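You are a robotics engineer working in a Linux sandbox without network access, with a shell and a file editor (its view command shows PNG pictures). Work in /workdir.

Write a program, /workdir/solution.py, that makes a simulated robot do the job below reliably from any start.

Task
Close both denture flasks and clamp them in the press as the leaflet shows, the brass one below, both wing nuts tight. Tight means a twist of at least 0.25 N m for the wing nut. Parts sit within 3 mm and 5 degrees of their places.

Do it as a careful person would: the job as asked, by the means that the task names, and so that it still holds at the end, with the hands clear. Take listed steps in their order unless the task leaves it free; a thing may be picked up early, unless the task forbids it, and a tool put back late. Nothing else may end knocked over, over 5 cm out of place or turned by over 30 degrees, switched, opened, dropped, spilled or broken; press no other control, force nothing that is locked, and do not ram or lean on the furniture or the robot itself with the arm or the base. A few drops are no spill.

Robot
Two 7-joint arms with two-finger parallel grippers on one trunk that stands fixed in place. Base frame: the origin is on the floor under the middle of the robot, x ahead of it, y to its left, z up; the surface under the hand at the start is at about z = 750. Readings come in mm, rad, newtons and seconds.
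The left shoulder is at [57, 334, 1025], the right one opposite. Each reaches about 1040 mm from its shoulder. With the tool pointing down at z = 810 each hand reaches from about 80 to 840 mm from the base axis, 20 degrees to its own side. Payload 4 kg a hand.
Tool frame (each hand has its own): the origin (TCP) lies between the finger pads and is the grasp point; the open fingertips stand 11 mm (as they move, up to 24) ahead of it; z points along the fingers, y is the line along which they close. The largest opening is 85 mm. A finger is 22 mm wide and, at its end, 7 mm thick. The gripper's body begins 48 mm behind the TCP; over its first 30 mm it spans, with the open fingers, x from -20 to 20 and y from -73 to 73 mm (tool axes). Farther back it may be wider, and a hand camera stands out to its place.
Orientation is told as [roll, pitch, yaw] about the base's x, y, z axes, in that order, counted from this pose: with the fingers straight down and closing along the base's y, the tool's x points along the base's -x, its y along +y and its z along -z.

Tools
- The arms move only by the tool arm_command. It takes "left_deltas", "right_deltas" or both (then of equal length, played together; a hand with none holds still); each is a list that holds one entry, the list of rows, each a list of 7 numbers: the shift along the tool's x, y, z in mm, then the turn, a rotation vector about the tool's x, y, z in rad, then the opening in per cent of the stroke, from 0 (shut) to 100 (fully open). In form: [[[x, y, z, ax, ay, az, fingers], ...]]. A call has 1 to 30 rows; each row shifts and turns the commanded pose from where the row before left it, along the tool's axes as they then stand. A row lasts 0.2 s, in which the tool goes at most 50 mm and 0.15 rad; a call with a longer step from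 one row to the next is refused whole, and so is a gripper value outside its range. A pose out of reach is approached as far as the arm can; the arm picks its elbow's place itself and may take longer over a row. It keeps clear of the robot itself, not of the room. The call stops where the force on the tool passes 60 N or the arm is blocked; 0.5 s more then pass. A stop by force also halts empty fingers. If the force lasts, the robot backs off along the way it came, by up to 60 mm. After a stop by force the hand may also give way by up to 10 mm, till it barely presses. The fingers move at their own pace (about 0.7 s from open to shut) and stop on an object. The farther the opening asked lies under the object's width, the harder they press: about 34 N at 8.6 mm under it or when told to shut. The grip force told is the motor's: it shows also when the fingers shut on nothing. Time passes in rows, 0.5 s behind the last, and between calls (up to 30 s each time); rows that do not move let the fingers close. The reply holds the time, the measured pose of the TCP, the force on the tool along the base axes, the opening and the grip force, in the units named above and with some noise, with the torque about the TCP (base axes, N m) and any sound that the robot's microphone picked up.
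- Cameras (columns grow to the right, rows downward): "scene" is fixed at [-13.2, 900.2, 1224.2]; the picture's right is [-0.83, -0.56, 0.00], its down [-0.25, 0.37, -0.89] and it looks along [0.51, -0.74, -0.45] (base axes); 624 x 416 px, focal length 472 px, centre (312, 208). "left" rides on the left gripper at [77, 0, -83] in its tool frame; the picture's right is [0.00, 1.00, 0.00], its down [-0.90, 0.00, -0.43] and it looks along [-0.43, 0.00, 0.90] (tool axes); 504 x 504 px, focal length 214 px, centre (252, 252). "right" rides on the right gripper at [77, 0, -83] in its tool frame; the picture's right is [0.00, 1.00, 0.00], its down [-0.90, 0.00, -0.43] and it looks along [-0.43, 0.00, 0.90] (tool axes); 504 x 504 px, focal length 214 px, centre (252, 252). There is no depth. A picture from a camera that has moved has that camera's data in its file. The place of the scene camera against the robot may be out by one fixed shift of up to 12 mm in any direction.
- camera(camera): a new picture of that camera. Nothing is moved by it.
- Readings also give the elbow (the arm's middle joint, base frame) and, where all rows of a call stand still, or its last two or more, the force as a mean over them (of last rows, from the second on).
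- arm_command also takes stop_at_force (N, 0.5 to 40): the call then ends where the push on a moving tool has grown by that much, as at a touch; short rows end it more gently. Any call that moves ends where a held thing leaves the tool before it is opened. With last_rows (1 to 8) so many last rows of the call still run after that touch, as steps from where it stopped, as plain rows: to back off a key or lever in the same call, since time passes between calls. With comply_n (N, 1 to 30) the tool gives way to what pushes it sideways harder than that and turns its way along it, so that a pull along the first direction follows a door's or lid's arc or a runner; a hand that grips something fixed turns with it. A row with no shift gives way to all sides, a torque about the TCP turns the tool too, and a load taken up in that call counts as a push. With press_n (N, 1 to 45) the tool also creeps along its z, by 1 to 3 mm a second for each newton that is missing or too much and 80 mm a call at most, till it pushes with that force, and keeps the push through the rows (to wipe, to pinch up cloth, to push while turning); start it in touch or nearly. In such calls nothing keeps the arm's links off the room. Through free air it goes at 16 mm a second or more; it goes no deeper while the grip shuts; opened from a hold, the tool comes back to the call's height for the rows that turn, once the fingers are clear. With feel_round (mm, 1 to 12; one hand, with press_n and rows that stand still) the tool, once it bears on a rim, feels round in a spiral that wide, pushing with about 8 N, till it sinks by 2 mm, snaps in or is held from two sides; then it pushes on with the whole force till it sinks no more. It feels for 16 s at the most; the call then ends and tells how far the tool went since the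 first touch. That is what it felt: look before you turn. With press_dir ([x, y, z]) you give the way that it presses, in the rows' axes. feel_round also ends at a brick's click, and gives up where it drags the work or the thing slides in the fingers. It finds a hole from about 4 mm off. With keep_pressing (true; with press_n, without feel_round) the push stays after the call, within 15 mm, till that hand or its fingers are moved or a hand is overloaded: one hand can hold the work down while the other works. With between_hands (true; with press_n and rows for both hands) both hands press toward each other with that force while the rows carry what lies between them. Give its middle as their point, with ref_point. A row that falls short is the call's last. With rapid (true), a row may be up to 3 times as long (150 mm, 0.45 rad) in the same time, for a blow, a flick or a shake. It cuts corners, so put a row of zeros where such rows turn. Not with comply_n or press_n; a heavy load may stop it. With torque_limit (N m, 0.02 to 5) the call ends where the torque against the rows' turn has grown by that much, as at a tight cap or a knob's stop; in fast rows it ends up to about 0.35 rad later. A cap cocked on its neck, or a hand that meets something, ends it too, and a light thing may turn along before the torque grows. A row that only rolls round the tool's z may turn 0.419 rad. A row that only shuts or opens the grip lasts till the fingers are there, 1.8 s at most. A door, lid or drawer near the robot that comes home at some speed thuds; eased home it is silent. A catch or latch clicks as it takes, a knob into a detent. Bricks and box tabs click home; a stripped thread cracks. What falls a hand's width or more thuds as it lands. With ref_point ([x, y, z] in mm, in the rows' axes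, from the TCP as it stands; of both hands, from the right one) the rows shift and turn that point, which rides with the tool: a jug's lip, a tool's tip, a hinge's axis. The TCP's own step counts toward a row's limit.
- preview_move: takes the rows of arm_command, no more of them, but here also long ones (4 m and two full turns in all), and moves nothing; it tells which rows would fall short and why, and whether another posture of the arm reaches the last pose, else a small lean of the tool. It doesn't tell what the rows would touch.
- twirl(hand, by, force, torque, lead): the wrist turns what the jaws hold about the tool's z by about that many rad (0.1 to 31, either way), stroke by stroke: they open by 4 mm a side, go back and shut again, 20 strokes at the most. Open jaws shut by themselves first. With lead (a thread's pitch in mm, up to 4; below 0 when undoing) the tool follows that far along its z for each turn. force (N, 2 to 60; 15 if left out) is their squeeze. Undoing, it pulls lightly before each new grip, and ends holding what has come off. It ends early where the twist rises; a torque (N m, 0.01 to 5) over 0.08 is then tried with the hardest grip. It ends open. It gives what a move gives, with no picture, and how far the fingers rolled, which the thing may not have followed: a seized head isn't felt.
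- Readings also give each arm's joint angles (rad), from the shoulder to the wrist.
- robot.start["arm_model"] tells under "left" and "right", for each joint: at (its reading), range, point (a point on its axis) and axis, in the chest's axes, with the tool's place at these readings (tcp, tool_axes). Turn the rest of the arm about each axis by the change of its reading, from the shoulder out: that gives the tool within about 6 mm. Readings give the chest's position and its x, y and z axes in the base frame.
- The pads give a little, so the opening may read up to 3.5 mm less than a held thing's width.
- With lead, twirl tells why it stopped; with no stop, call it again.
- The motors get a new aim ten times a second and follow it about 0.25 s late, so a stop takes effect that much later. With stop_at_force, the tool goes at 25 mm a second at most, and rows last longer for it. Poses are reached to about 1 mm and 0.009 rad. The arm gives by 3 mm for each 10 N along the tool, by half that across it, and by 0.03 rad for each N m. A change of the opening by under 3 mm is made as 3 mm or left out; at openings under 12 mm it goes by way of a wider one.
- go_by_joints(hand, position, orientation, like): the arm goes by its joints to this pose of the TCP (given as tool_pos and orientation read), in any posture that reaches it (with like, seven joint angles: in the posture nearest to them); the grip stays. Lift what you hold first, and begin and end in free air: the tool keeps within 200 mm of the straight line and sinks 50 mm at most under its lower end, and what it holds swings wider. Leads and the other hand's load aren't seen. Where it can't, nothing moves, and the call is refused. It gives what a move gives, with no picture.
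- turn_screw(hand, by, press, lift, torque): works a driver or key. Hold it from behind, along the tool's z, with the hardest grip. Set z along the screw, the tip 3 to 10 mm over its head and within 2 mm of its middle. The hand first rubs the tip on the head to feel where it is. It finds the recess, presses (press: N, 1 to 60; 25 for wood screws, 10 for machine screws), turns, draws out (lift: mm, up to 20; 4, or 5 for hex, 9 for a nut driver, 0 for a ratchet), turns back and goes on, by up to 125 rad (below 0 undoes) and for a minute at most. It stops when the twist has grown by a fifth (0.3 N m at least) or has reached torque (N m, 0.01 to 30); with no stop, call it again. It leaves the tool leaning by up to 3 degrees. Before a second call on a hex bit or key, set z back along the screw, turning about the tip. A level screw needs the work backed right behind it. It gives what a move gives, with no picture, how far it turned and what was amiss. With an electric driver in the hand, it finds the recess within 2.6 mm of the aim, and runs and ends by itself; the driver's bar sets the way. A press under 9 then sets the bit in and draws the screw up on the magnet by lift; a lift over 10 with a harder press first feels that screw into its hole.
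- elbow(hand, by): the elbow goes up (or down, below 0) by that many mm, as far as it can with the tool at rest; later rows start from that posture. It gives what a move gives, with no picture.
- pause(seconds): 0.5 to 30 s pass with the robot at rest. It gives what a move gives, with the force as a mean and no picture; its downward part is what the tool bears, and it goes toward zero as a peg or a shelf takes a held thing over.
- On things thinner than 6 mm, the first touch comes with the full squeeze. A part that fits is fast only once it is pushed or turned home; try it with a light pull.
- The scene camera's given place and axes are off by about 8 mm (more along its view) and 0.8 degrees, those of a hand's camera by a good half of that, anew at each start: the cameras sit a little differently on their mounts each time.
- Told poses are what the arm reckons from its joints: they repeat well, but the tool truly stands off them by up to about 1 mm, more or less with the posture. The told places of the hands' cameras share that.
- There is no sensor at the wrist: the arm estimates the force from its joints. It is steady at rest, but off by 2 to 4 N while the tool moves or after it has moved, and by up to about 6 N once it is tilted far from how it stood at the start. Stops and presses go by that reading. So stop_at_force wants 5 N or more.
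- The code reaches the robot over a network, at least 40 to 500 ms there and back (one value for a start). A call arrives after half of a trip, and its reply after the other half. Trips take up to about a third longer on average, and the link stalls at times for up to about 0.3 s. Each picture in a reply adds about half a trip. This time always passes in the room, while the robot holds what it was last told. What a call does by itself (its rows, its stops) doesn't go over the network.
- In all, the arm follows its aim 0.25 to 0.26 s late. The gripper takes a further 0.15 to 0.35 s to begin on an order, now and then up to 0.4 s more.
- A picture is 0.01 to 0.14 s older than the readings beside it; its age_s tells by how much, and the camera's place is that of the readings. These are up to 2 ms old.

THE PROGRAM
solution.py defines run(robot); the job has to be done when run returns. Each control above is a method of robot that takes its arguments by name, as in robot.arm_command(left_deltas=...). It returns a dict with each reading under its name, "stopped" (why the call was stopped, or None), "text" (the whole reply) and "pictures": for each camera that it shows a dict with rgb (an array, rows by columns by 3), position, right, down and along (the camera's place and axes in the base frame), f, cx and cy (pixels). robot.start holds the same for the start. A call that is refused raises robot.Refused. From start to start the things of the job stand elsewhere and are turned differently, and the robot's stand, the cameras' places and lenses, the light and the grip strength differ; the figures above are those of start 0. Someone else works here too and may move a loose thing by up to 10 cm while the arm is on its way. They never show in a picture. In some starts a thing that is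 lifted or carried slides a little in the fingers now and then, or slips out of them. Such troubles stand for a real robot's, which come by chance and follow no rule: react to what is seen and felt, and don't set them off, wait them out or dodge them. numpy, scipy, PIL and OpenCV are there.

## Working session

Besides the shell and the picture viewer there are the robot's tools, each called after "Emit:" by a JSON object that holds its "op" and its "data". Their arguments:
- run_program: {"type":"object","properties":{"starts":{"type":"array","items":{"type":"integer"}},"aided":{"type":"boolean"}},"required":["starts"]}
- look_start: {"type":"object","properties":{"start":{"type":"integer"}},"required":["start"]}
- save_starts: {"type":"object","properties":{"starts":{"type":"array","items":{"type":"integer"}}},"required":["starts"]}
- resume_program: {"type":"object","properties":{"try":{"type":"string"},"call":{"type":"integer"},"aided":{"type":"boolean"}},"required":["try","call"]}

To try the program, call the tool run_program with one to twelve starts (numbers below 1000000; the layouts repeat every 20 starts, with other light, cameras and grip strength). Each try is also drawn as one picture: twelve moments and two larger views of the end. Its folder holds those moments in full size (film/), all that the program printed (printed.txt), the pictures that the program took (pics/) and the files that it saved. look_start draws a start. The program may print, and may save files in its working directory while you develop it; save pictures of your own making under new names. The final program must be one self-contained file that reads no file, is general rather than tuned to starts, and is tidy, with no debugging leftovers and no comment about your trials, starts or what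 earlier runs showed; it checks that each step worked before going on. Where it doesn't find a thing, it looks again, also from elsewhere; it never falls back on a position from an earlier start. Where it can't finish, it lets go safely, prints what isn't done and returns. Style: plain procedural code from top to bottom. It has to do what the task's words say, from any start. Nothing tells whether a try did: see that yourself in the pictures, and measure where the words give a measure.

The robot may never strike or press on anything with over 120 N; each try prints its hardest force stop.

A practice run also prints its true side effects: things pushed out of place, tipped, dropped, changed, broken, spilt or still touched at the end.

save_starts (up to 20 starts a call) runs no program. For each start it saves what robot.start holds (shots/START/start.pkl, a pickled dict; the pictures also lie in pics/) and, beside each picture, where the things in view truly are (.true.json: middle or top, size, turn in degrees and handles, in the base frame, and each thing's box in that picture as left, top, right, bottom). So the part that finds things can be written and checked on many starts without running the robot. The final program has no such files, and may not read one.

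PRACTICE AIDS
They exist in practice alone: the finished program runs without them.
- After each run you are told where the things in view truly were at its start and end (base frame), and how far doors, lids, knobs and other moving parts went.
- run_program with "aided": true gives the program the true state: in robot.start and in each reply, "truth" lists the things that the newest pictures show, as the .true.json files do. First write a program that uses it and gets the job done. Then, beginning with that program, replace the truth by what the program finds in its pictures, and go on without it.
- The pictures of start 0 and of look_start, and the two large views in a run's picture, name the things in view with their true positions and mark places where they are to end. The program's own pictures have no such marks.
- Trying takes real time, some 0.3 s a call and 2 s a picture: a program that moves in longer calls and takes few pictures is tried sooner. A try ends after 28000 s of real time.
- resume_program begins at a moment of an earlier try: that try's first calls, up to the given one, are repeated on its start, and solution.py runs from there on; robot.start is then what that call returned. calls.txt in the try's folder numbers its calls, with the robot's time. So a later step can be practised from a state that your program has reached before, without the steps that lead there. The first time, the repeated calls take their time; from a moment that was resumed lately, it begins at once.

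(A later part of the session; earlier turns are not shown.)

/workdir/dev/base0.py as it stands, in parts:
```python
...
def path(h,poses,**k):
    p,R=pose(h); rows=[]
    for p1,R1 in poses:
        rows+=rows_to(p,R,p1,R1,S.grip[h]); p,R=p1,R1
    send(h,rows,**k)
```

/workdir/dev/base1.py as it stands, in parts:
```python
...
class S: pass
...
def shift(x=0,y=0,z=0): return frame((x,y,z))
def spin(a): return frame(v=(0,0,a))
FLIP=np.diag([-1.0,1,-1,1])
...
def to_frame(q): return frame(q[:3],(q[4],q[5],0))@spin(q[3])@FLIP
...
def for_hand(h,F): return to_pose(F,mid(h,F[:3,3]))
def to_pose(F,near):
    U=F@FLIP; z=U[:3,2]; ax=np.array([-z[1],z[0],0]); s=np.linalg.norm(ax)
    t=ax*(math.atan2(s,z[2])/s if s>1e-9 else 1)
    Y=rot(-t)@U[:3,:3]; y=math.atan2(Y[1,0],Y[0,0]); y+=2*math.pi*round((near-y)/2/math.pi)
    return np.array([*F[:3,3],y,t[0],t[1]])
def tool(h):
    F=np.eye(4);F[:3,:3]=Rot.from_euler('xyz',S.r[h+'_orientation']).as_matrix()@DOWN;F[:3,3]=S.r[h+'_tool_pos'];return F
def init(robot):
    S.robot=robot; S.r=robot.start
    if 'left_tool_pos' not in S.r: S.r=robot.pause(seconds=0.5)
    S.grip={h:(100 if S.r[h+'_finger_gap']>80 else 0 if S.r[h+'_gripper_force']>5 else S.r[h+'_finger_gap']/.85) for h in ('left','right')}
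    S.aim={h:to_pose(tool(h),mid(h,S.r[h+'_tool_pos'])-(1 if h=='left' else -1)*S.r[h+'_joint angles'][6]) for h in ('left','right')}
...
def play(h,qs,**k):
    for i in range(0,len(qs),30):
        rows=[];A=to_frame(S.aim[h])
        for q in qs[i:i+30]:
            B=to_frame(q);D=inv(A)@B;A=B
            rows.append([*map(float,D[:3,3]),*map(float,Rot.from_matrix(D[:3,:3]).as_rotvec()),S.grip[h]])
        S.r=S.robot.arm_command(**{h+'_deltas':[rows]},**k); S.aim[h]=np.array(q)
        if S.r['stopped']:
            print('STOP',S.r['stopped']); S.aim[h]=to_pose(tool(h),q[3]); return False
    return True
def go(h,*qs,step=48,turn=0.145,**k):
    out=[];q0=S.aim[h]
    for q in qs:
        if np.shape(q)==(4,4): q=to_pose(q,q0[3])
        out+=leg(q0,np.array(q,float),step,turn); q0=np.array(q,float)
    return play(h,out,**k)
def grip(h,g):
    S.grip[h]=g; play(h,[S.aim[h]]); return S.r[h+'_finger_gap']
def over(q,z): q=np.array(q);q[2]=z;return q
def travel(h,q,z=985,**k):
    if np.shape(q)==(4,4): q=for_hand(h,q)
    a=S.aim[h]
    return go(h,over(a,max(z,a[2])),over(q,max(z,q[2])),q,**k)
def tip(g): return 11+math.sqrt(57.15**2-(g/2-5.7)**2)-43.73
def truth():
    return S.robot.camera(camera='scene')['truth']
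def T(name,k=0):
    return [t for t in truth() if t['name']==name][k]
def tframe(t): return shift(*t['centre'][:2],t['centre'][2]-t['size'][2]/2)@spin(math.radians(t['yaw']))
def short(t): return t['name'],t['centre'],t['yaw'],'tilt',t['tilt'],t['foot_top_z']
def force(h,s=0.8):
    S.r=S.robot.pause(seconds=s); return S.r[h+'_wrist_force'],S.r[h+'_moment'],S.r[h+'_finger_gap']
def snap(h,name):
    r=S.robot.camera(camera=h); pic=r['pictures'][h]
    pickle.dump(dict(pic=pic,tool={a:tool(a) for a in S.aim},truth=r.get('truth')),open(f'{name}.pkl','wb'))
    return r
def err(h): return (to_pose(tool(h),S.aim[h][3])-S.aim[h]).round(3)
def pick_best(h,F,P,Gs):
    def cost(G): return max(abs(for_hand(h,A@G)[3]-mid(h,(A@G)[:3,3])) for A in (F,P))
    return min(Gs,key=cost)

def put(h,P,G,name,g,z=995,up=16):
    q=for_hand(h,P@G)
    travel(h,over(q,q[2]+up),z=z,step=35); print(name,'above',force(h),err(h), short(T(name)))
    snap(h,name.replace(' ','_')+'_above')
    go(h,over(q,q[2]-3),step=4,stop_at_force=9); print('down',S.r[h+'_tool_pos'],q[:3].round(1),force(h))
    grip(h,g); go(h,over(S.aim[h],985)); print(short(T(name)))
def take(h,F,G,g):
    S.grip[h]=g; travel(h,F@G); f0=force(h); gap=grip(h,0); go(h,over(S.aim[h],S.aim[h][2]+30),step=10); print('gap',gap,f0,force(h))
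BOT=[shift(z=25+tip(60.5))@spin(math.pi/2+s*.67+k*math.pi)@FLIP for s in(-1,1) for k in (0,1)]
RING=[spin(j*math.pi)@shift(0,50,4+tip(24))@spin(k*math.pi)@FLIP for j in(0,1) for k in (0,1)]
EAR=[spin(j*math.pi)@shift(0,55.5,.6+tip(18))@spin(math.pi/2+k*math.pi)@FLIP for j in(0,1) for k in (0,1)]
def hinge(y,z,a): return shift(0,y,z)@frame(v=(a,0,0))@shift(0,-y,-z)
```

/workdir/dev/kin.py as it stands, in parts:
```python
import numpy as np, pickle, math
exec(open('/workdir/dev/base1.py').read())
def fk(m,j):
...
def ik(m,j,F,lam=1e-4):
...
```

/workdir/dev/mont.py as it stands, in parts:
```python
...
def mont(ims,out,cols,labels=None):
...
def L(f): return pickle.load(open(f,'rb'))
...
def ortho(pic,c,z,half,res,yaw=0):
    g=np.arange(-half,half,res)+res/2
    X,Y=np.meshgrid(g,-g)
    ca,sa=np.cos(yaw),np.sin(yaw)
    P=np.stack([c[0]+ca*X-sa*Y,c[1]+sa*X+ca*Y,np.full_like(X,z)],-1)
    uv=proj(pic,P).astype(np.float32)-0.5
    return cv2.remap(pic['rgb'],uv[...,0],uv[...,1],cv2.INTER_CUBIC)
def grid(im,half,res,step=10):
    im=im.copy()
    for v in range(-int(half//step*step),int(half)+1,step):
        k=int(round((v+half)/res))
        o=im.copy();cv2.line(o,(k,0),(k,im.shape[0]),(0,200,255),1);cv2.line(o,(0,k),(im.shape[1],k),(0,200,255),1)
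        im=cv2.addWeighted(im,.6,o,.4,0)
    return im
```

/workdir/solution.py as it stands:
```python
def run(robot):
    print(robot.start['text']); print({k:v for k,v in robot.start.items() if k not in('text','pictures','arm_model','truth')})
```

```bash
cd /workdir
python3 - <<'EOF'
import sys; sys.path.insert(0,'dev')
from kin import *
np.set_printoptions(precision=2,suppress=True,linewidth=200)
for s in range(20):
    d=pickle.load(open(f'/workdir/shots/{s}/start.pkl','rb'))
    print(s,np.array(d['left_joint angles']),d['left_tool_pos'],np.array(d['right_joint angles']),d['right_tool_pos'],d['chest position'])
m=pickle.load(open('/workdir/shots/0/start.pkl','rb'))['arm_model']
j,e=ik(m['left'],[-.9,.55,-1.2,1.6,.5,1.4,0],to_frame([450,350,1030,2.7,0,0]));print(j,e)
j,e=ik(m['right'],j,to_frame([450,-350,1030,-2.7,0,0]));print(j,e)
EOF
```

```text
0 [-0.61  0.46 -1.13  1.52  0.42  1.42  2.6 ] [468.3, 275.4, 1050.2] [ 0.13  0.38 -0.56  1.42  0.2   1.4   2.44] [446.2, -112.0, 1057.5] [0.1, -0.0, 1024.7]
1 [-0.32  0.52 -0.94  1.43  0.41  1.4   2.52] [498.7, 215.8, 1032.9] [-0.14  0.32 -0.78  1.48  0.22  1.44  2.5 ] [430.4, -162.0, 1076.4] [0.1, 0.1, 1024.8]
2 [-0.36  0.38 -0.72  1.59  0.26  1.27  2.74] [473.5, 265.6, 1015.4] [ 0.15  0.6  -0.54  1.23  0.3   1.39  2.48] [533.2, -104.9, 1009.1] [0.1, -0.1, 1024.8]
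3 [-0.7   0.48 -1.24  1.54  0.46  1.45  2.58] [459.8, 289.5, 1055.9] [ 0.28  0.37 -0.4   1.27  0.14  1.52  2.48] [449.9, -95.2, 1094.2] [0.1, 0.1, 1024.8]
4 [ 2.41 -0.78  1.42  1.51  0.78  1.72  2.23] [472.6, 268.5, 1069.5] [-0.14  0.32 -0.77  1.51  0.22  1.4   2.5 ] [429.8, -163.4, 1064.8] [0.2, -0.0, 1024.9]
5 [-0.14  0.34 -0.44  1.55  0.15  1.28  2.82] [480.4, 253.5, 1024.5] [-0.15  0.54 -0.8   1.37  0.38  1.39  2.5 ] [513.5, -179.9, 1026.2] [-0.0, -0.0, 1024.8]
6 [ 2.35 -0.81  1.41  1.61  0.8   1.66  2.22] [464.0, 283.4, 1042.6] [ 0.11  0.33 -0.56  1.31  0.17  1.54  2.5 ] [441.7, -127.5, 1106.9] [-0.1, 0.1, 1024.9]
7 [ 0.62  0.51  1.07  1.42 -0.45  1.47 -2.71] [522.0, 341.7, 1046.7] [ 0.36  0.4  -0.32  1.31  0.12  1.45  2.47] [453.1, -78.9, 1068.1] [-0.1, -0.1, 1024.7]
8 [ 0.56  0.49  1.16  1.4  -0.45  1.53 -2.57] [506.0, 394.2, 1067.6] [-0.02  0.55 -0.65  1.37  0.33  1.33  2.51] [520.4, -155.8, 1002.8] [0.1, -0.1, 1024.9]
9 [ 0.11  0.36 -0.56  1.42  0.19  1.41  2.47] [444.2, 121.6, 1062.1] [-0.52  0.59 -0.92  1.41  0.47  1.36  2.73] [537.1, -323.8, 1004.6] [-0.1, -0.1, 1024.9]
10 [-0.53  0.41 -1.01  1.47  0.35  1.45  2.66] [471.8, 270.2, 1066.7] [-0.08  0.35 -0.74  1.52  0.24  1.36  2.46] [435.2, -148.0, 1048.0] [0.0, -0.2, 1024.7]
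11 [ 0.41  0.55  0.9   1.34 -0.42  1.45 -2.68] [548.6, 384.0, 1031.6] [-0.03  0.36 -0.72  1.45  0.24  1.42  2.44] [439.1, -135.8, 1062.5] [0.1, 0.0, 1024.7]
12 [-0.44  0.68 -1.29  1.44  0.65  1.5   2.31] [499.3, 214.8, 1028.9] [-0.1   0.54 -0.73  1.37  0.35  1.36  2.51] [516.6, -170.1, 1016.0] [-0.0, -0.0, 1024.7]
13 [-0.48  0.68 -1.27  1.52  0.65  1.42  2.32] [493.7, 227.8, 1005.4] [-0.14  0.53 -0.8   1.32  0.37  1.44  2.51] [513.4, -178.2, 1041.8] [0.1, 0.1, 1024.7]
14 [-0.58  0.44 -1.1   1.46  0.39  1.48  2.63] [470.0, 272.6, 1073.6] [ 0.11  0.35 -0.56  1.39  0.18  1.46  2.48] [442.9, -123.4, 1078.2] [0.1, -0.3, 1025.0]
15 [-0.72  0.47 -1.24  1.55  0.45  1.44  2.6 ] [456.7, 294.5, 1053.6] [-0.03  0.33 -0.69  1.44  0.21  1.45  2.49] [436.0, -145.6, 1078.3] [0.1, 0.0, 1024.6]
16 [ 0.33  0.25  0.82  1.58 -0.19  1.4  -2.63] [439.0, 447.3, 1065.2] [ 0.76  0.34 -0.04  1.43  0.01  1.37  2.35] [376.2, -12.9, 1049.9] [-0.1, 0.0, 1024.7]
17 [ 0.57  0.43  1.09  1.37 -0.38  1.56 -2.66] [498.9, 381.3, 1091.1] [ 0.35  0.38 -0.32  1.28  0.12  1.49  2.48] [452.4, -85.6, 1082.5] [-0.0, 0.0, 1024.9]
18 [-0.22  0.49 -0.82  1.36  0.35  1.44  2.56] [504.0, 202.1, 1048.9] [ 0.13  0.35 -0.55  1.36  0.18  1.47  2.47] [444.7, -117.6, 1082.5] [0.0, -0.1, 1024.7]
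19 [-0.13  0.39 -0.52  1.49  0.2   1.31  2.73] [492.2, 230.2, 1024.2] [-0.58  0.61 -1.34  1.44  0.58  1.55  2.42] [481.8, -251.6, 1061.3] [0.0, 0.0, 1024.8]
[-0.89  0.49 -1.26  1.64  0.47  1.37  0.01] 9.04223655925307e-06
[-0.89  0.49 -1.27  1.64  0.47  1.37  0.01] 2.2988026944403827e-07
```

```bash
cd /workdir; python3 - <<'EOF'
s=open('dev/base1.py').read()
s=s.replace("""        if S.r['stopped']:
            print('STOP',S.r['stopped']);""","""        far=[v for k_,v in S.r.items() if 'out of reach' in k_]
        if S.r['stopped'] or far:
            print('STOP',str(S.r['stopped'])[:70],far);""")
s=s.replace("s*2.85+","s*2.7+")
s=s[:s.index('def put(')]+'''
def home(h):
    s=1 if h=='left' else -1
    q=np.array([450,350*s,1030,2.7*s,0,0.])
    S.r=S.robot.go_by_joints(hand=h,position=q[:3].tolist(),orientation=[0,0,2.7*s],like=[-0.89,0.49,-1.26,1.64,0.47,1.37,0.01])
    S.aim[h]=q; print('home',h,S.r['time_s'],S.r[h+' angles'.join(['_joint',''])],err(h),S.r['stopped'])
def fix(h,P,name,t=None):
    "move the aim so that the held thing stands over P"
    t=t or T(name); F=tframe(t)
    dy=(math.atan2(P[1,0],P[0,0])-math.radians(t['yaw'])+math.pi/2)%math.pi-math.pi/2
    C=shift(P[0,3],P[1,3])@spin(dy)@shift(-F[0,3],-F[1,3])
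    print('fix',short(t),round(dy,3))
    return to_pose(C@tool(h),S.aim[h][3])
def put(h,P,G,name,g,z=995,up=16):
    q=for_hand(h,P@G)
    travel(h,over(q,q[2]+up),z=z,step=35); print(name,'above',force(h),err(h))
    q=over(fix(h,P,name),q[2]); go(h,over(q,q[2]+up))
    snap(h,name.replace(' ','_')+'_above')
    go(h,over(q,q[2]-3),step=4,stop_at_force=9); print('down',S.r[h+'_tool_pos'],q[:3].round(1),force(h))
    grip(h,g); go(h,over(S.aim[h],985)); print(short(T(name)))
'''+s[s.index('def take('):]
open('dev/base1.py','w').write(s)
EOF
cat dev/base1.py > solution.py; cat >> solution.py <<'EOF'
def run(robot):
    init(robot); h='left'
    home('right'); home('left')
    P=tframe(T('flask press'))
    n='brass flask bottom'; F=tframe(T(n)); A=P@shift(z=16); G=pick_best(h,F,A,BOT)
    take(h,F,G,90); put(h,A,G,n,90)
    n='brass flask ring'; F=tframe(T(n)); A=P@shift(z=40); G=pick_best(h,F,A,RING)
    take(h,F,G,45); put(h,A,G,n,45)
    n='brass flask lid'; F=tframe(T(n)); A=P@shift(z=68); G=EAR[0]
    if (F[:3,1]@(F[:3,3]-[60,335,750]))<0: F=F@spin(math.pi)
    S.grip[h]=40; travel(h,F@G); print('gap',grip(h,0))
    up=math.radians(70)
    go(h,*[F@hinge(-62,0,a)@G for a in np.linspace(0,up,12)[1:]])
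    print(short(T(n)),S.r['left_joint angles']); snap(h,'lid_up')
    q=for_hand(h,A@shift(0,2.5,0)@hinge(-62,0,up)@G)
    travel(h,over(q,q[2]+25),z=1000,step=35); print(short(T(n)),S.r['left_joint angles'],force(h)); snap(h,'lid_above')
    def down(a):
        lean=min(a,math.radians(25),(up-a)*1.5)
        return A@shift(0,2.5*min(1,a/.8),0)@hinge(-62,0,a)@hinge(53,5,-lean)@G
    go(h,down(up),step=8); print(short(T(n)),force(h))
    for a0,a1 in((70,50),(50,30),(30,15),(15,0)):
        go(h,*[down(math.radians(a)) for a in np.linspace(a0,a1,7)[1:]]); print(a1,short(T(n)),force(h)); snap(h,f'lid{a1}')
    grip(h,40); go(h,over(S.aim[h],985)); print(short(T(n)))
    snap(h,'after')
EOF
```

```text
(no output)
```

Emit:
{"op": "run_program", "data": {"starts": [6], "aided": true}}

```text
start 6: the program ran to its end; ended at 108 s after 69 calls; force stops 0; side effects: none; picture: runs/015_start6/film.png
truly, at the start (base frame, mm): flask press middle [582.0, 105.0, 843.0], turned -97.0 degrees; brass flask bottom middle [342.0, 421.0, 778.0], turned -17.0 degrees; brass flask ring middle [599.0, 493.0, 775.0], turned -172.0 degrees; brass flask lid middle [580.0, 309.0, 766.0], turned 144.0 degrees; alloy flask bottom middle [388.0, -60.0, 778.0], turned -47.0 degrees; alloy flask ring middle [613.0, -83.0, 775.0], turned 75.0 degrees; alloy flask lid middle [651.0, -298.0, 766.0], turned 158.0 degrees; pressure bar middle [370.0, -229.0, 764.0], turned 92.0 degrees; press spring middle [354.0, 192.0, 761.0], turned -159.0 degrees; press spring middle [469.0, 109.0, 761.0], turned -1.0 degrees; wing nut middle [333.0, 66.0, 763.0], turned -72.0 degrees; wing nut middle [340.0, 289.0, 771.0], turned 162.0 degrees; left flask board middle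 [480.0, 396.0, 760.0], turned -93.0 degrees; right flask board middle [505.0, -171.0, 758.0], turned -89.0 degrees; flask press leaflet middle [822.0, 99.0, 883.0], turned -84.0 degrees
truly, at the end (base frame, mm): flask press middle [582.0, 105.0, 843.0], turned -97.0 degrees; brass flask bottom middle [582.0, 105.0, 786.0], turned -97.0 degrees; brass flask ring middle [582.0, 105.0, 807.0], turned -97.0 degrees; brass flask lid middle [583.0, 104.0, 826.0], turned 83.0 degrees; alloy flask bottom middle [388.0, -60.0, 778.0], turned -47.0 degrees; alloy flask ring middle [613.0, -83.0, 775.0], turned 75.0 degrees; alloy flask lid middle [651.0, -298.0, 766.0], turned 158.0 degrees; pressure bar middle [370.0, -229.0, 764.0], turned 92.0 degrees; press spring middle [354.0, 192.0, 761.0], turned -159.0 degrees; press spring middle [469.0, 109.0, 761.0], turned -1.0 degrees; wing nut middle [333.0, 66.0, 763.0], turned -72.0 degrees; wing nut middle [340.0, 289.0, 771.0], turned 162.0 degrees; flask press leaflet middle [822.0, 99.0, 883.0], turned -84.0 degrees; right flask board middle [505.0, -171.0, 758.0], turned -89.0 degrees; left flask board middle [480.0, 396.0, 760.0], turned -93.0 degrees
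home right 6.4 [-0.569, 0.403, -0.984, 1.55, 0.342, 1.398, 0.696] [ 9.20e+00  6.13e+01  1.43e+01  7.00e-01 -1.20e-02  2.30e-02] stopped (right hand): the arm was blocked (upper arm on something outside); the commanded pose is now the measured one
home left 15.3 [-0.874, 0.457, -1.21, 1.637, 0.436, 1.354, 0.042] [-0.3    0.1    0.4    0.002  0.001  0.002] None
gap 60.8 ([0.2, 0.9, -0.2], [0.06, 0.02, 0.13], 76.4) ([-0.2, 0.5, -5.1], [0.06, -0.08, 0.02], 60.8)
brass flask bottom above ([-0.3, 0.4, -4.0], [0.06, 0.04, 0.18], 60.8) [-1.     0.1   -0.078 -0.002 -0.003 -0.003]
fix ('brass flask bottom', [579.0, 101.0, 801.0], -97.0, 'tilt', 0, [781.0, 822.0]) 0.0
down [584.1, 108.8, 810.4] [584.  109.1 809.9] ([-1.6, 1.9, 4.4], [0.05, 0.12, 0.15], 60.8)
('brass flask bottom', [582.0, 105.0, 786.0], -97.0, 'tilt', 0, [766.0, 807.0])
gap 23.7 ([0.5, 0.3, 1.1], [-0.08, 0.08, 0.14], 38.0) ([-0.8, 1.2, -3.2], [-0.23, -0.12, 0.09], 23.7)
brass flask ring above ([0.7, 1.6, -2.3], [-0.07, 0.0, 0.07], 23.7) [-0.527  0.093 -0.172  0.003 -0.002  0.002]
fix ('brass flask ring', [581.0, 105.0, 823.0], -97.0, 'tilt', 0, [805.0, 840.0]) 0.0
down [632.8, 98.7, 818.7] [632.1  99.  818.1] ([-1.8, 2.0, 3.5], [0.1, -0.3, 0.2], 23.7)
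('brass flask ring', [582.0, 105.0, 807.0], -97.0, 'tilt', 0, [790.0, 824.0])
gap 17.9
('brass flask lid', [551.0, 269.0, 820.0], 144.0, 'tilt', 69, [759.0, 881.0]) [0.309, 1.058, -0.653, 1.88, 1.599, 1.778, 0.295]
('brass flask lid', [534.0, 110.0, 904.0], 83.0, 'tilt', 69, [843.0, 965.0]) [0.182, 0.763, -0.833, 2.424, 2.339, 1.496, 0.492] ([-1.6, 0.7, -1.1], [0.17, 0.55, -0.23], 17.9)
('brass flask lid', [535.0, 110.0, 880.0], 83.0, 'tilt', 69, [819.0, 941.0]) ([-0.3, 0.7, -0.2], [0.01, 0.69, -0.22], 17.9)
50 ('brass flask lid', [543.0, 109.0, 891.0], 83.0, 'tilt', 24, [858.0, 924.0]) ([-1.9, 0.5, -2.6], [-0.16, -0.34, -0.17], 17.9)
30 ('brass flask lid', [566.0, 106.0, 879.0], 83.0, 'tilt', 4, [866.0, 892.0]) ([-0.2, 1.4, -2.3], [-0.1, 0.03, 0.05], 17.9)
15 ('brass flask lid', [578.0, 104.0, 857.0], 83.0, 'tilt', 1, [848.0, 865.0]) ([-0.5, 0.5, -1.5], [-0.04, -0.07, 0.03], 17.9)
0 ('brass flask lid', [582.0, 104.0, 827.0], 83.0, 'tilt', 1, [818.0, 836.0]) ([-0.5, 0.8, -2.1], [-0.05, -0.04, 0.23], 17.9)
('brass flask lid', [583.0, 104.0, 826.0], 83.0, 'tilt', 0, [818.0, 834.0])
```

```bash
cd /workdir; python3 -c "
import sys; sys.path.insert(0,'dev')
from mont import *
ims=[]
for s in (6,9,0):
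    d=L(f'shots/{s}/start.pkl')
    ims+= [d['pictures'][c]['rgb'] for c in ('scene','left','right')]
mont(ims,'view/a.png',3)
"
```

```text
(no output)
```

View /workdir/view/a.png

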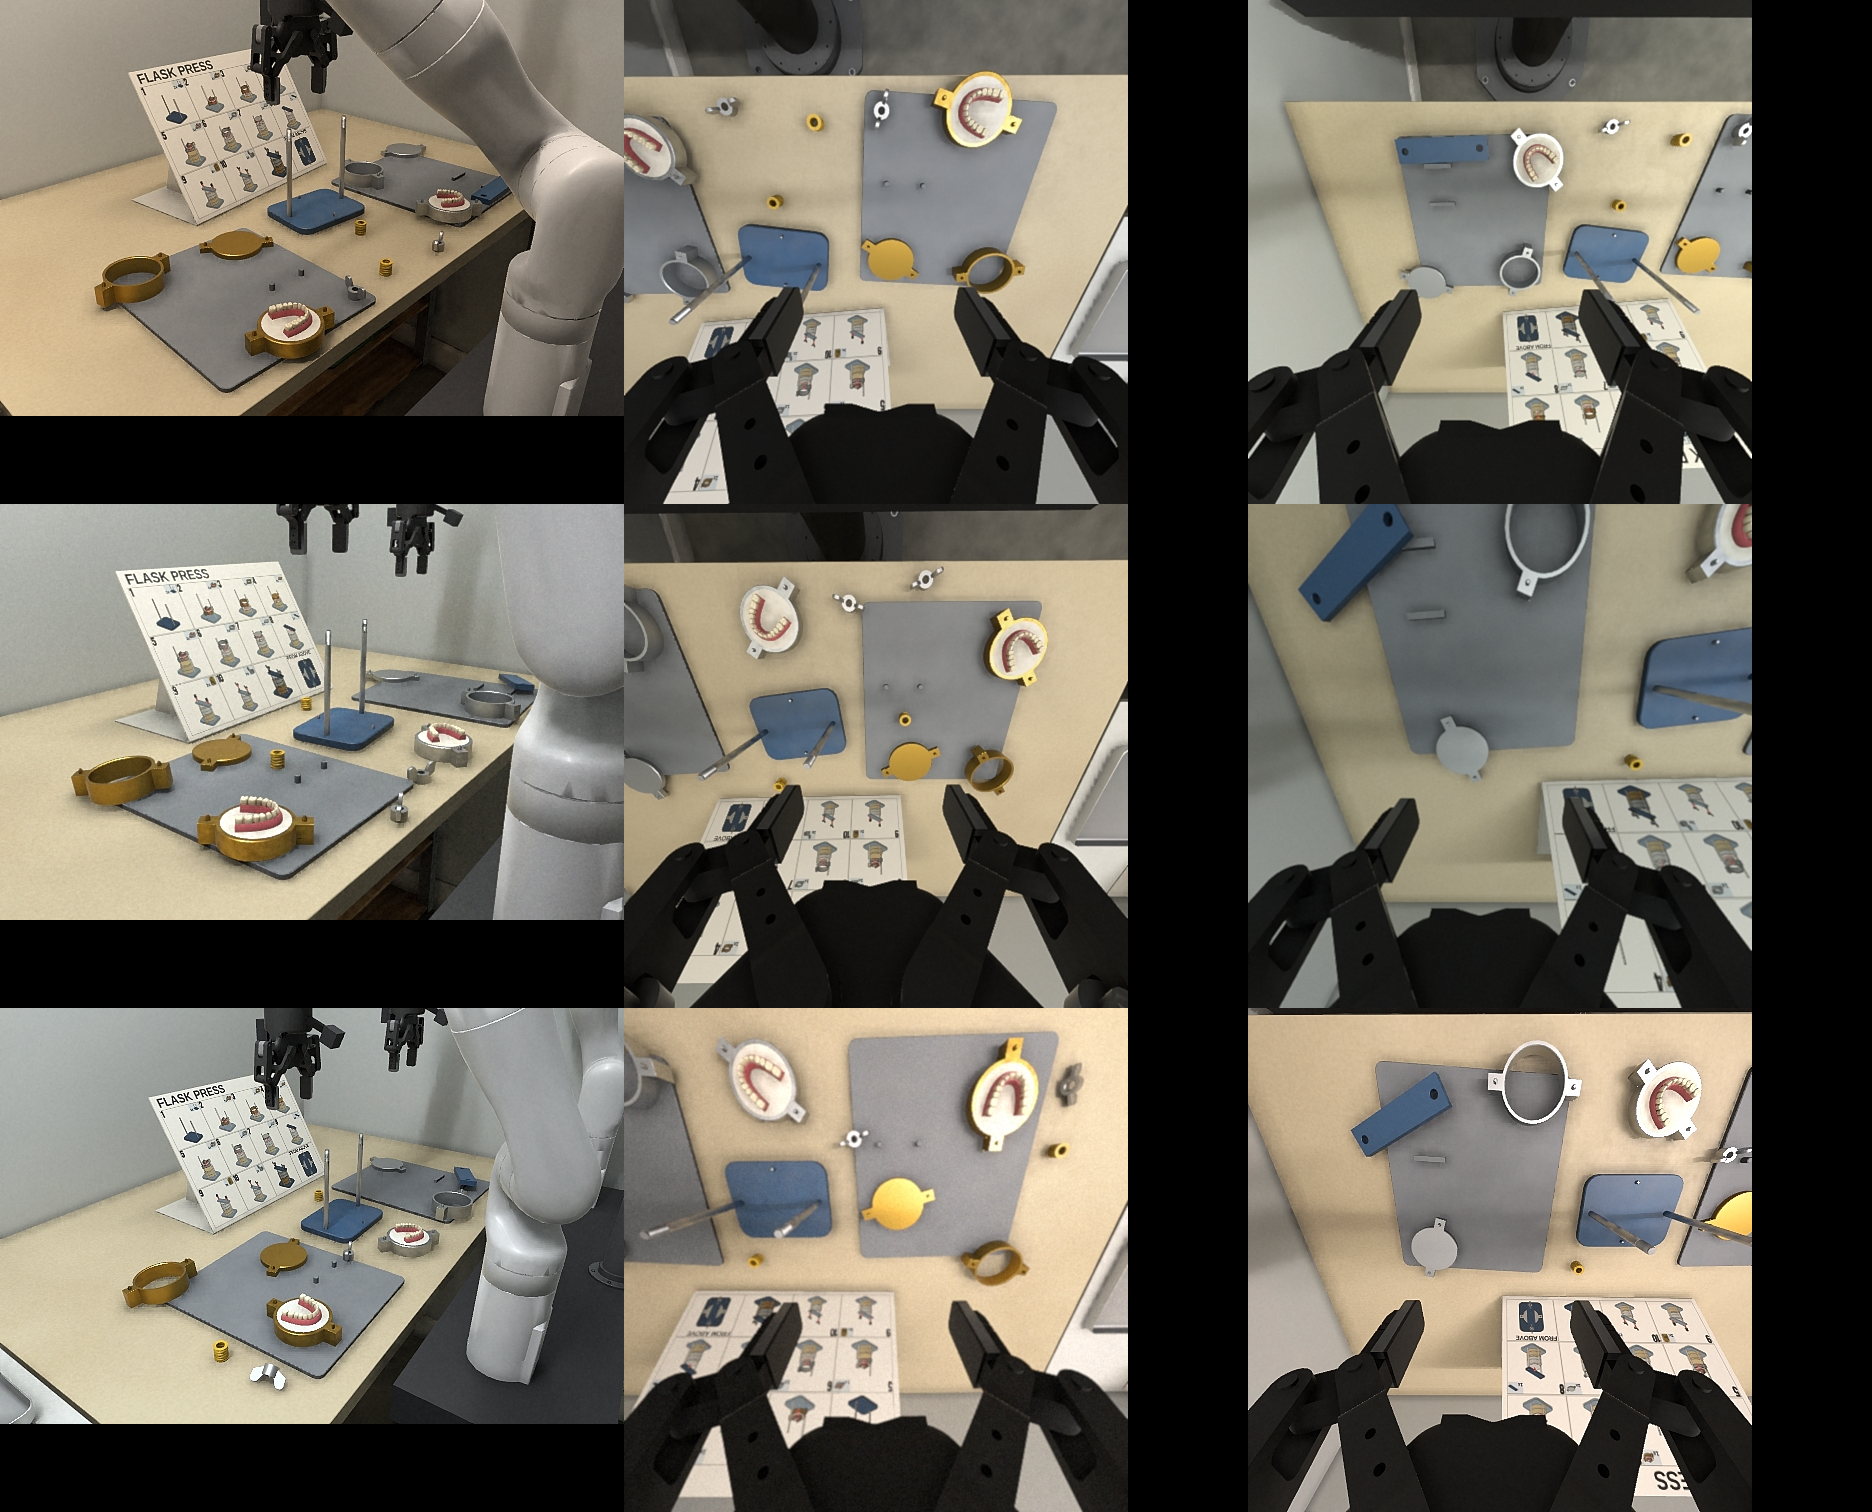

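```bash
cd /workdir; python3 -c "
import sys; sys.path.insert(0,'dev')
from mont import *
ims=[]
for s in range(20):
    d=L(f'shots/{s}/start.pkl')
    im=ortho(d['pictures']['right'],(500,-400),750,400,2.2,yaw=-np.pi/2)
    ims.append(grid(im,400,2.2,100))
mont(ims,'view/a.png',5,list(range(20)))
"
```

```text
(no output)
```

View /workdir/view/a.png

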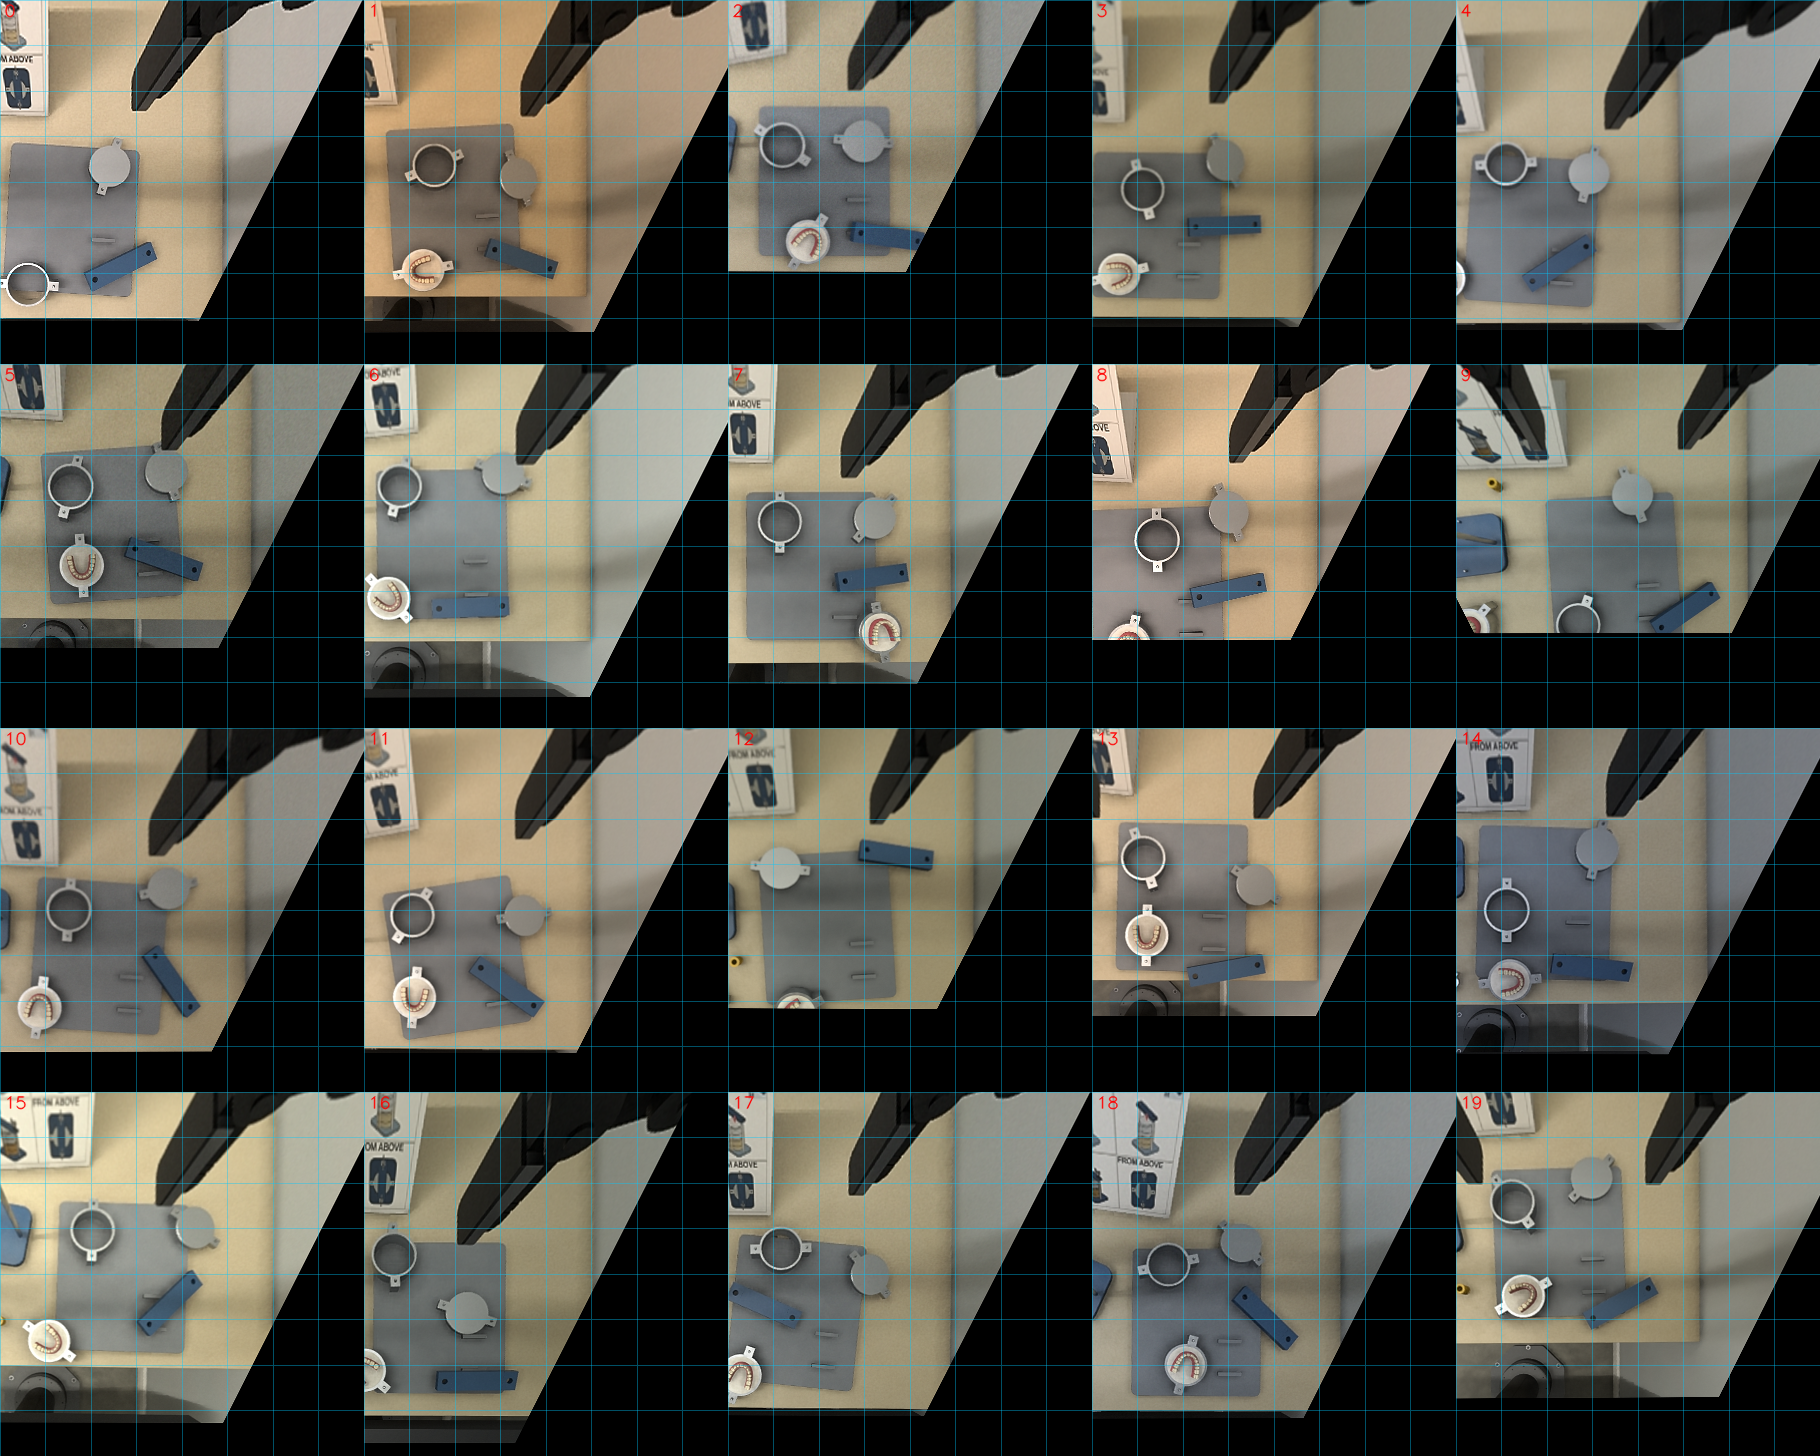

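```bash
cd /workdir
python3 - <<'EOF'
import sys; sys.path.insert(0,'dev')
from kin import *
np.set_printoptions(precision=2,suppress=True,linewidth=200)
m=pickle.load(open('/workdir/shots/0/start.pkl','rb'))['arm_model']
j,e=ik(m['right'],[.9,.5,1.2,1.6,-.5,1.4,0],to_frame([450,-280,1030,-3.4,0,0]));print(j,e,fk(m['right'],j)[2][3])
for y in np.arange(-3.4,-.3,.1): j,e=ik(m['right'],j,to_frame([450,-280,1030,y,0,0]))
print(j,fk(m['right'],j)[2][3])
for y in np.arange(-.3,-6.3,-.1): j,e=ik(m['right'],j,to_frame([450,-280,1030,y,0,0]))
print(j,fk(m['right'],j)[2][3])
s=open('dev/base1.py').read()
s=s.replace("return s*2.7+math","return (2.7 if s>0 else -3.55)+math")
s=s.replace("q=np.array([450,350*s,1030,2.7*s,0,0.])","q=np.array([450,350,1030,2.7,0,0.] if s>0 else [450,-280,1030,-3.4,0,0.])")
s=s.replace("orientation=[0,0,2.7*s],like=[-0.89,0.49,-1.26,1.64,0.47,1.37,0.01]","orientation=[0,0,float(q[3])],like=[-0.89,0.49,-1.26,1.64,0.47,1.37,0.01] if s>0 else [.97,.5,1.2,1.6,-.45,1.37,0]")
open('dev/base1.py','w').write(s)
EOF
cat dev/base1.py > solution.py; cat >> solution.py <<'EOF'
def run(robot):
    init(robot); h='right'
    home('left'); home('right')
    P=tframe(T('flask press'))
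    n='alloy flask bottom'; F=tframe(T(n)); A=P@shift(z=78); G=pick_best(h,F,A,BOT)
    def put2(A,G,n,g,up=16):
        q=for_hand(h,A@G); q0=for_hand(h,A@shift(0,-120,30)@G)
        travel(h,q0,z=q0[2]); go(h,over(q,q0[2]),over(q,q[2]+up))
        print(n,'above',force(h),err(h),S.r['right_joint angles'])
        q=over(fix(h,A,n),q[2]); go(h,over(q,q[2]+up)); snap(h,n.replace(' ','_')+'_above')
        go(h,over(q,q[2]-3),step=4,stop_at_force=9); print('down',S.r[h+'_tool_pos'],q[:3].round(1),force(h))
        grip(h,g); go(h,over(S.aim[h],S.aim[h][2]+50)); q=S.aim[h].copy(); q[0]-=120; go(h,q); print(short(T(n)))
    take(h,F,G,90); put2(A,G,n,90)
    n='alloy flask ring'; F=tframe(T(n)); A=P@shift(z=102)
    if F[0,1]>0: F=F@spin(math.pi)
    F=F@spin(math.pi); G=pick_best(h,F,A,RING[2:])
    take(h,F,G,45); put2(A,G,n,45)
    n='alloy flask lid'; F=tframe(T(n)); A=P@shift(z=130)
    if F[0,1]<0: F=F@spin(math.pi)
    G=EAR[3]
    take(h,F,G,40); put2(A,G,n,40)
    n='pressure bar'; F=tframe(T(n))@spin(math.pi); A=P@shift(z=140); G=pick_best(h,F,A,[shift(20,0,1+tip(40))@spin(k*math.pi)@FLIP for k in (0,1)])
    take(h,F,G,65)
    q=for_hand(h,A@G); travel(h,over(q,q[2]+54),z=q[2]+54); print(force(h),err(h))
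    q=over(fix(h,A,n),q[2]); go(h,over(q,q[2]+54)); snap(h,'bar_above')
    go(h,over(q,q[2]-3),step=4,stop_at_force=9); print('down',S.r[h+'_tool_pos'],q[:3].round(1),force(h)); snap(h,'bar_down'); print(short(T(n)))
EOF
```

```text
[ 1.01  0.39  1.26  1.68 -0.38  1.35  0.05] 9.377209958913969e-05 [ 156.27 -193.9  1411.33]
[ 0.59  0.24  0.59  1.67 -0.14  1.27  2.77] [ 149.75 -278.15 1432.7 ]
[ 1.03  0.91  1.94  1.68 -0.86  1.78 -2.2 ] [ 245.82  -49.14 1277.56]
```

Emit:
{"op": "resume_program", "data": {"try": "015_start6", "call": 69, "aided": true}}

```text
start 6: the program ran to its end; ended at 231 s after 74 calls; force stops 1, the hardest at 60 N; side effects: flasks bar is still touched; picture: runs/016_start6/film.png
truly, at the start (base frame, mm): flask press middle [582.0, 105.0, 843.0], turned -97.0 degrees; brass flask bottom middle [342.0, 421.0, 778.0], turned -17.0 degrees; brass flask ring middle [599.0, 493.0, 775.0], turned -172.0 degrees; brass flask lid middle [580.0, 309.0, 766.0], turned 144.0 degrees; alloy flask bottom middle [388.0, -60.0, 778.0], turned -47.0 degrees; alloy flask ring middle [613.0, -83.0, 775.0], turned 75.0 degrees; alloy flask lid middle [651.0, -298.0, 766.0], turned 158.0 degrees; pressure bar middle [370.0, -229.0, 764.0], turned 92.0 degrees; press spring middle [354.0, 192.0, 761.0], turned -159.0 degrees; press spring middle [469.0, 109.0, 761.0], turned -1.0 degrees; wing nut middle [333.0, 66.0, 763.0], turned -72.0 degrees; wing nut middle [340.0, 289.0, 771.0], turned 162.0 degrees; left flask board middle [480.0, 396.0, 760.0], turned -93.0 degrees; right flask board middle [505.0, -171.0, 758.0], turned -89.0 degrees; flask press leaflet middle [822.0, 99.0, 883.0], turned -84.0 degrees
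truly, at the end (base frame, mm): flask press middle [582.0, 105.0, 843.0], turned -97.0 degrees; brass flask bottom middle [582.0, 105.0, 786.0], turned -97.0 degrees; brass flask ring middle [583.0, 105.0, 807.0], turned -97.0 degrees; brass flask lid middle [583.0, 105.0, 826.0], turned 83.0 degrees; alloy flask bottom middle [584.0, 105.0, 848.0], turned -97.0 degrees; alloy flask ring middle [583.0, 105.0, 869.0], turned 83.0 degrees; alloy flask lid middle [582.0, 105.0, 888.0], turned 83.0 degrees; pressure bar middle [582.0, 105.0, 897.0], turned 83.0 degrees; press spring middle [354.0, 192.0, 761.0], turned -159.0 degrees; press spring middle [469.0, 109.0, 761.0], turned -1.0 degrees; wing nut middle [333.0, 66.0, 763.0], turned -72.0 degrees; wing nut middle [340.0, 289.0, 771.0], turned 162.0 degrees; flask press leaflet middle [822.0, 99.0, 883.0], turned -84.0 degrees; left flask board middle [480.0, 396.0, 760.0], turned -93.0 degrees; right flask board middle [507.0, -170.0, 758.0], turned -89.0 degrees
home left 115.8 [-0.876, 0.456, -1.21, 1.639, 0.438, 1.351, 0.049] [-0.2    0.1    0.    -0.005  0.001 -0.003] None
home right 122.0 [0.981, 0.367, 1.189, 1.681, -0.349, 1.335, 0.01] [-0.1   -0.2   -0.2   -0.     0.001  0.004] None
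gap 60.5 ([0.7, -0.7, -2.1], [0.08, 0.22, 0.19], 77.2) ([1.2, -1.0, -3.7], [0.01, 0.17, 0.21], 60.5)
alloy flask bottom above ([0.1, -0.7, -5.1], [-0.02, 0.06, 0.15], 60.5) [ 0.2   -0.1    0.222  0.002  0.001 -0.002] [0.934, 1.14, 0.963, 0.648, -0.841, 1.588, -1.206]
fix ('alloy flask bottom', [580.0, 102.0, 863.0], -96.0, 'tilt', 0, [842.0, 883.0]) -0.017
down [584.6, 108.0, 873.6] [584.3 107.9 871.9] ([2.1, -0.2, 2.6], [-0.32, 0.58, 0.19], 60.5)
('alloy flask bottom', [582.0, 105.0, 848.0], -97.0, 'tilt', 0, [828.0, 869.0])
gap 23.7 ([1.8, 0.9, -2.1], [-0.2, 0.37, 0.28], 38.7) ([2.5, -0.3, -4.1], [-0.02, 0.54, 0.14], 23.7)
alloy flask ring above ([1.4, 0.7, -2.9], [-0.14, 0.38, 0.12], 24.1) [ 0.127  0.107  0.028 -0.     0.002  0.002] [0.949, 0.969, 0.56, 0.864, -0.463, 1.407, 0.923]
fix ('alloy flask ring', [582.0, 105.0, 884.0], 83.0, 'tilt', 1, [866.0, 903.0]) 0.0
down [532.4, 111.6, 881.8] [532.5 111.2 880.1] ([-1.0, -1.1, 3.7], [-0.24, 0.16, 0.13], 24.1)
('alloy flask ring', [584.0, 105.0, 869.0], 83.0, 'tilt', 0, [852.0, 886.0])
gap 17.9 ([1.5, -0.7, -0.8], [0.0, 0.33, 0.27], 34.1) ([1.0, -1.1, -3.9], [-0.07, 0.31, 0.03], 17.9)
alloy flask lid above ([2.2, -0.4, -3.0], [0.04, 0.48, 0.21], 17.9) [-0.414 -0.064 -0.425 -0.002  0.002 -0.002] [0.81, 0.908, 0.148, 0.834, -0.117, 1.403, 2.318]
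fix ('alloy flask lid', [581.0, 105.0, 904.0], 83.0, 'tilt', 0, [896.0, 913.0]) 0.0
down [527.8, 112.2, 904.5] [527.5 111.7 904.9] ([2.1, 0.9, 2.9], [-0.36, 0.39, 0.23], 17.9)
('alloy flask lid', [582.0, 105.0, 888.0], 83.0, 'tilt', 0, [880.0, 896.0])
STOP stopped in row 1 (right hand): the force on the tool passed its limit  []
gap 40.0 ([1.3, -0.5, 6.5], [0.02, -0.16, 0.2], 56.4) ([0.9, -0.8, -5.4], [-0.05, 0.22, 0.09], 40.0)
([0.3, -1.1, -5.5], [-0.01, 0.15, 0.19], 40.0) [ 0.737 -0.349  1.098 -0.     0.004 -0.002]
fix ('pressure bar', [583.0, 105.0, 945.0], 83.0, 'tilt', 2, [938.0, 952.0]) 0.0
STOP stopped in row 18 (right hand): the force on the tool changed by as mu []
down [579.6, 84.8, 920.1] [579.3  84.8 913.6] ([0.7, 0.1, -4.3], [-0.23, 0.33, 0.32], 40.0)
('pressure bar', [582.0, 105.0, 897.0], 83.0, 'tilt', 1, [890.0, 903.0])
```

```bash
cd /workdir; cat dev/base1.py > solution.py; cat >> solution.py <<'EOF'
def near(name,p): return min([t for t in truth() if t['name']==name],key=lambda t:np.linalg.norm(np.array(t['centre'])-p))
def run(robot):
    init(robot); h='right'
    grip(h,65); go(h,over(S.aim[h],975)); q=S.aim[h].copy(); q[:2]=450,-200; go(h,q)
    home('right'); h='left'
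    P=tframe(T('flask press'))
    for k,p in enumerate([(354,192,761),(469,109,761)]):
        n='press spring'; F=shift(p[0],p[1],750); A=P@shift(64-128*k,0,152); G=shift(z=8+tip(21))@spin(math.pi)@FLIP
        take(h,F,G,55)
        q=for_hand(h,shift(*A[:3,3])@G); travel(h,over(q,q[2]+40),z=q[2]+45); print(force(h),err(h)); snap(h,f'spring{k}')
        t=near(n,A[:3,3]+[0,0,50]); q[:2]=tool(h)[:2,3]+A[:2,3]-t['centre'][:2]; print(short(t),A[:3,3]); go(h,over(q,q[2]+40))
        go(h,over(q,q[2]-3),step=4,stop_at_force=9); print('down',S.r[h+'_tool_pos'],q[:3].round(1),force(h)); print(short(near(n,A[:3,3])))
        grip(h,55); go(h,over(S.aim[h],985)); print(short(near(n,A[:3,3])))
    n='wing nut'; F=tframe(near(n,(340,289,771))); A=P@shift(-64,0,186); G=pick_best(h,F,A,[shift(z=5+tip(21))@spin(k*math.pi)@FLIP for k in (0,1)])
    take(h,F,G,55)
    q=for_hand(h,A@G); q[3]=math.pi*1.25; travel(h,over(q,q[2]+6),z=q[2]+15); print(force(h),err(h)); snap(h,f'nut0')
    t=near(n,A[:3,3]+[0,0,20]); q[:2]=tool(h)[:2,3]+A[:2,3]-t['centre'][:2]; print(short(t),A[:3,3]); go(h,over(q,q[2]+6))
    go(h,over(q,q[2]-8),step=3,stop_at_force=7); print('down',S.r[h+'_tool_pos'],q[:3].round(1),force(h)); print(short(near(n,A[:3,3])))
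    snap(h,'nut1')
EOF
```

```text
(no output)
```

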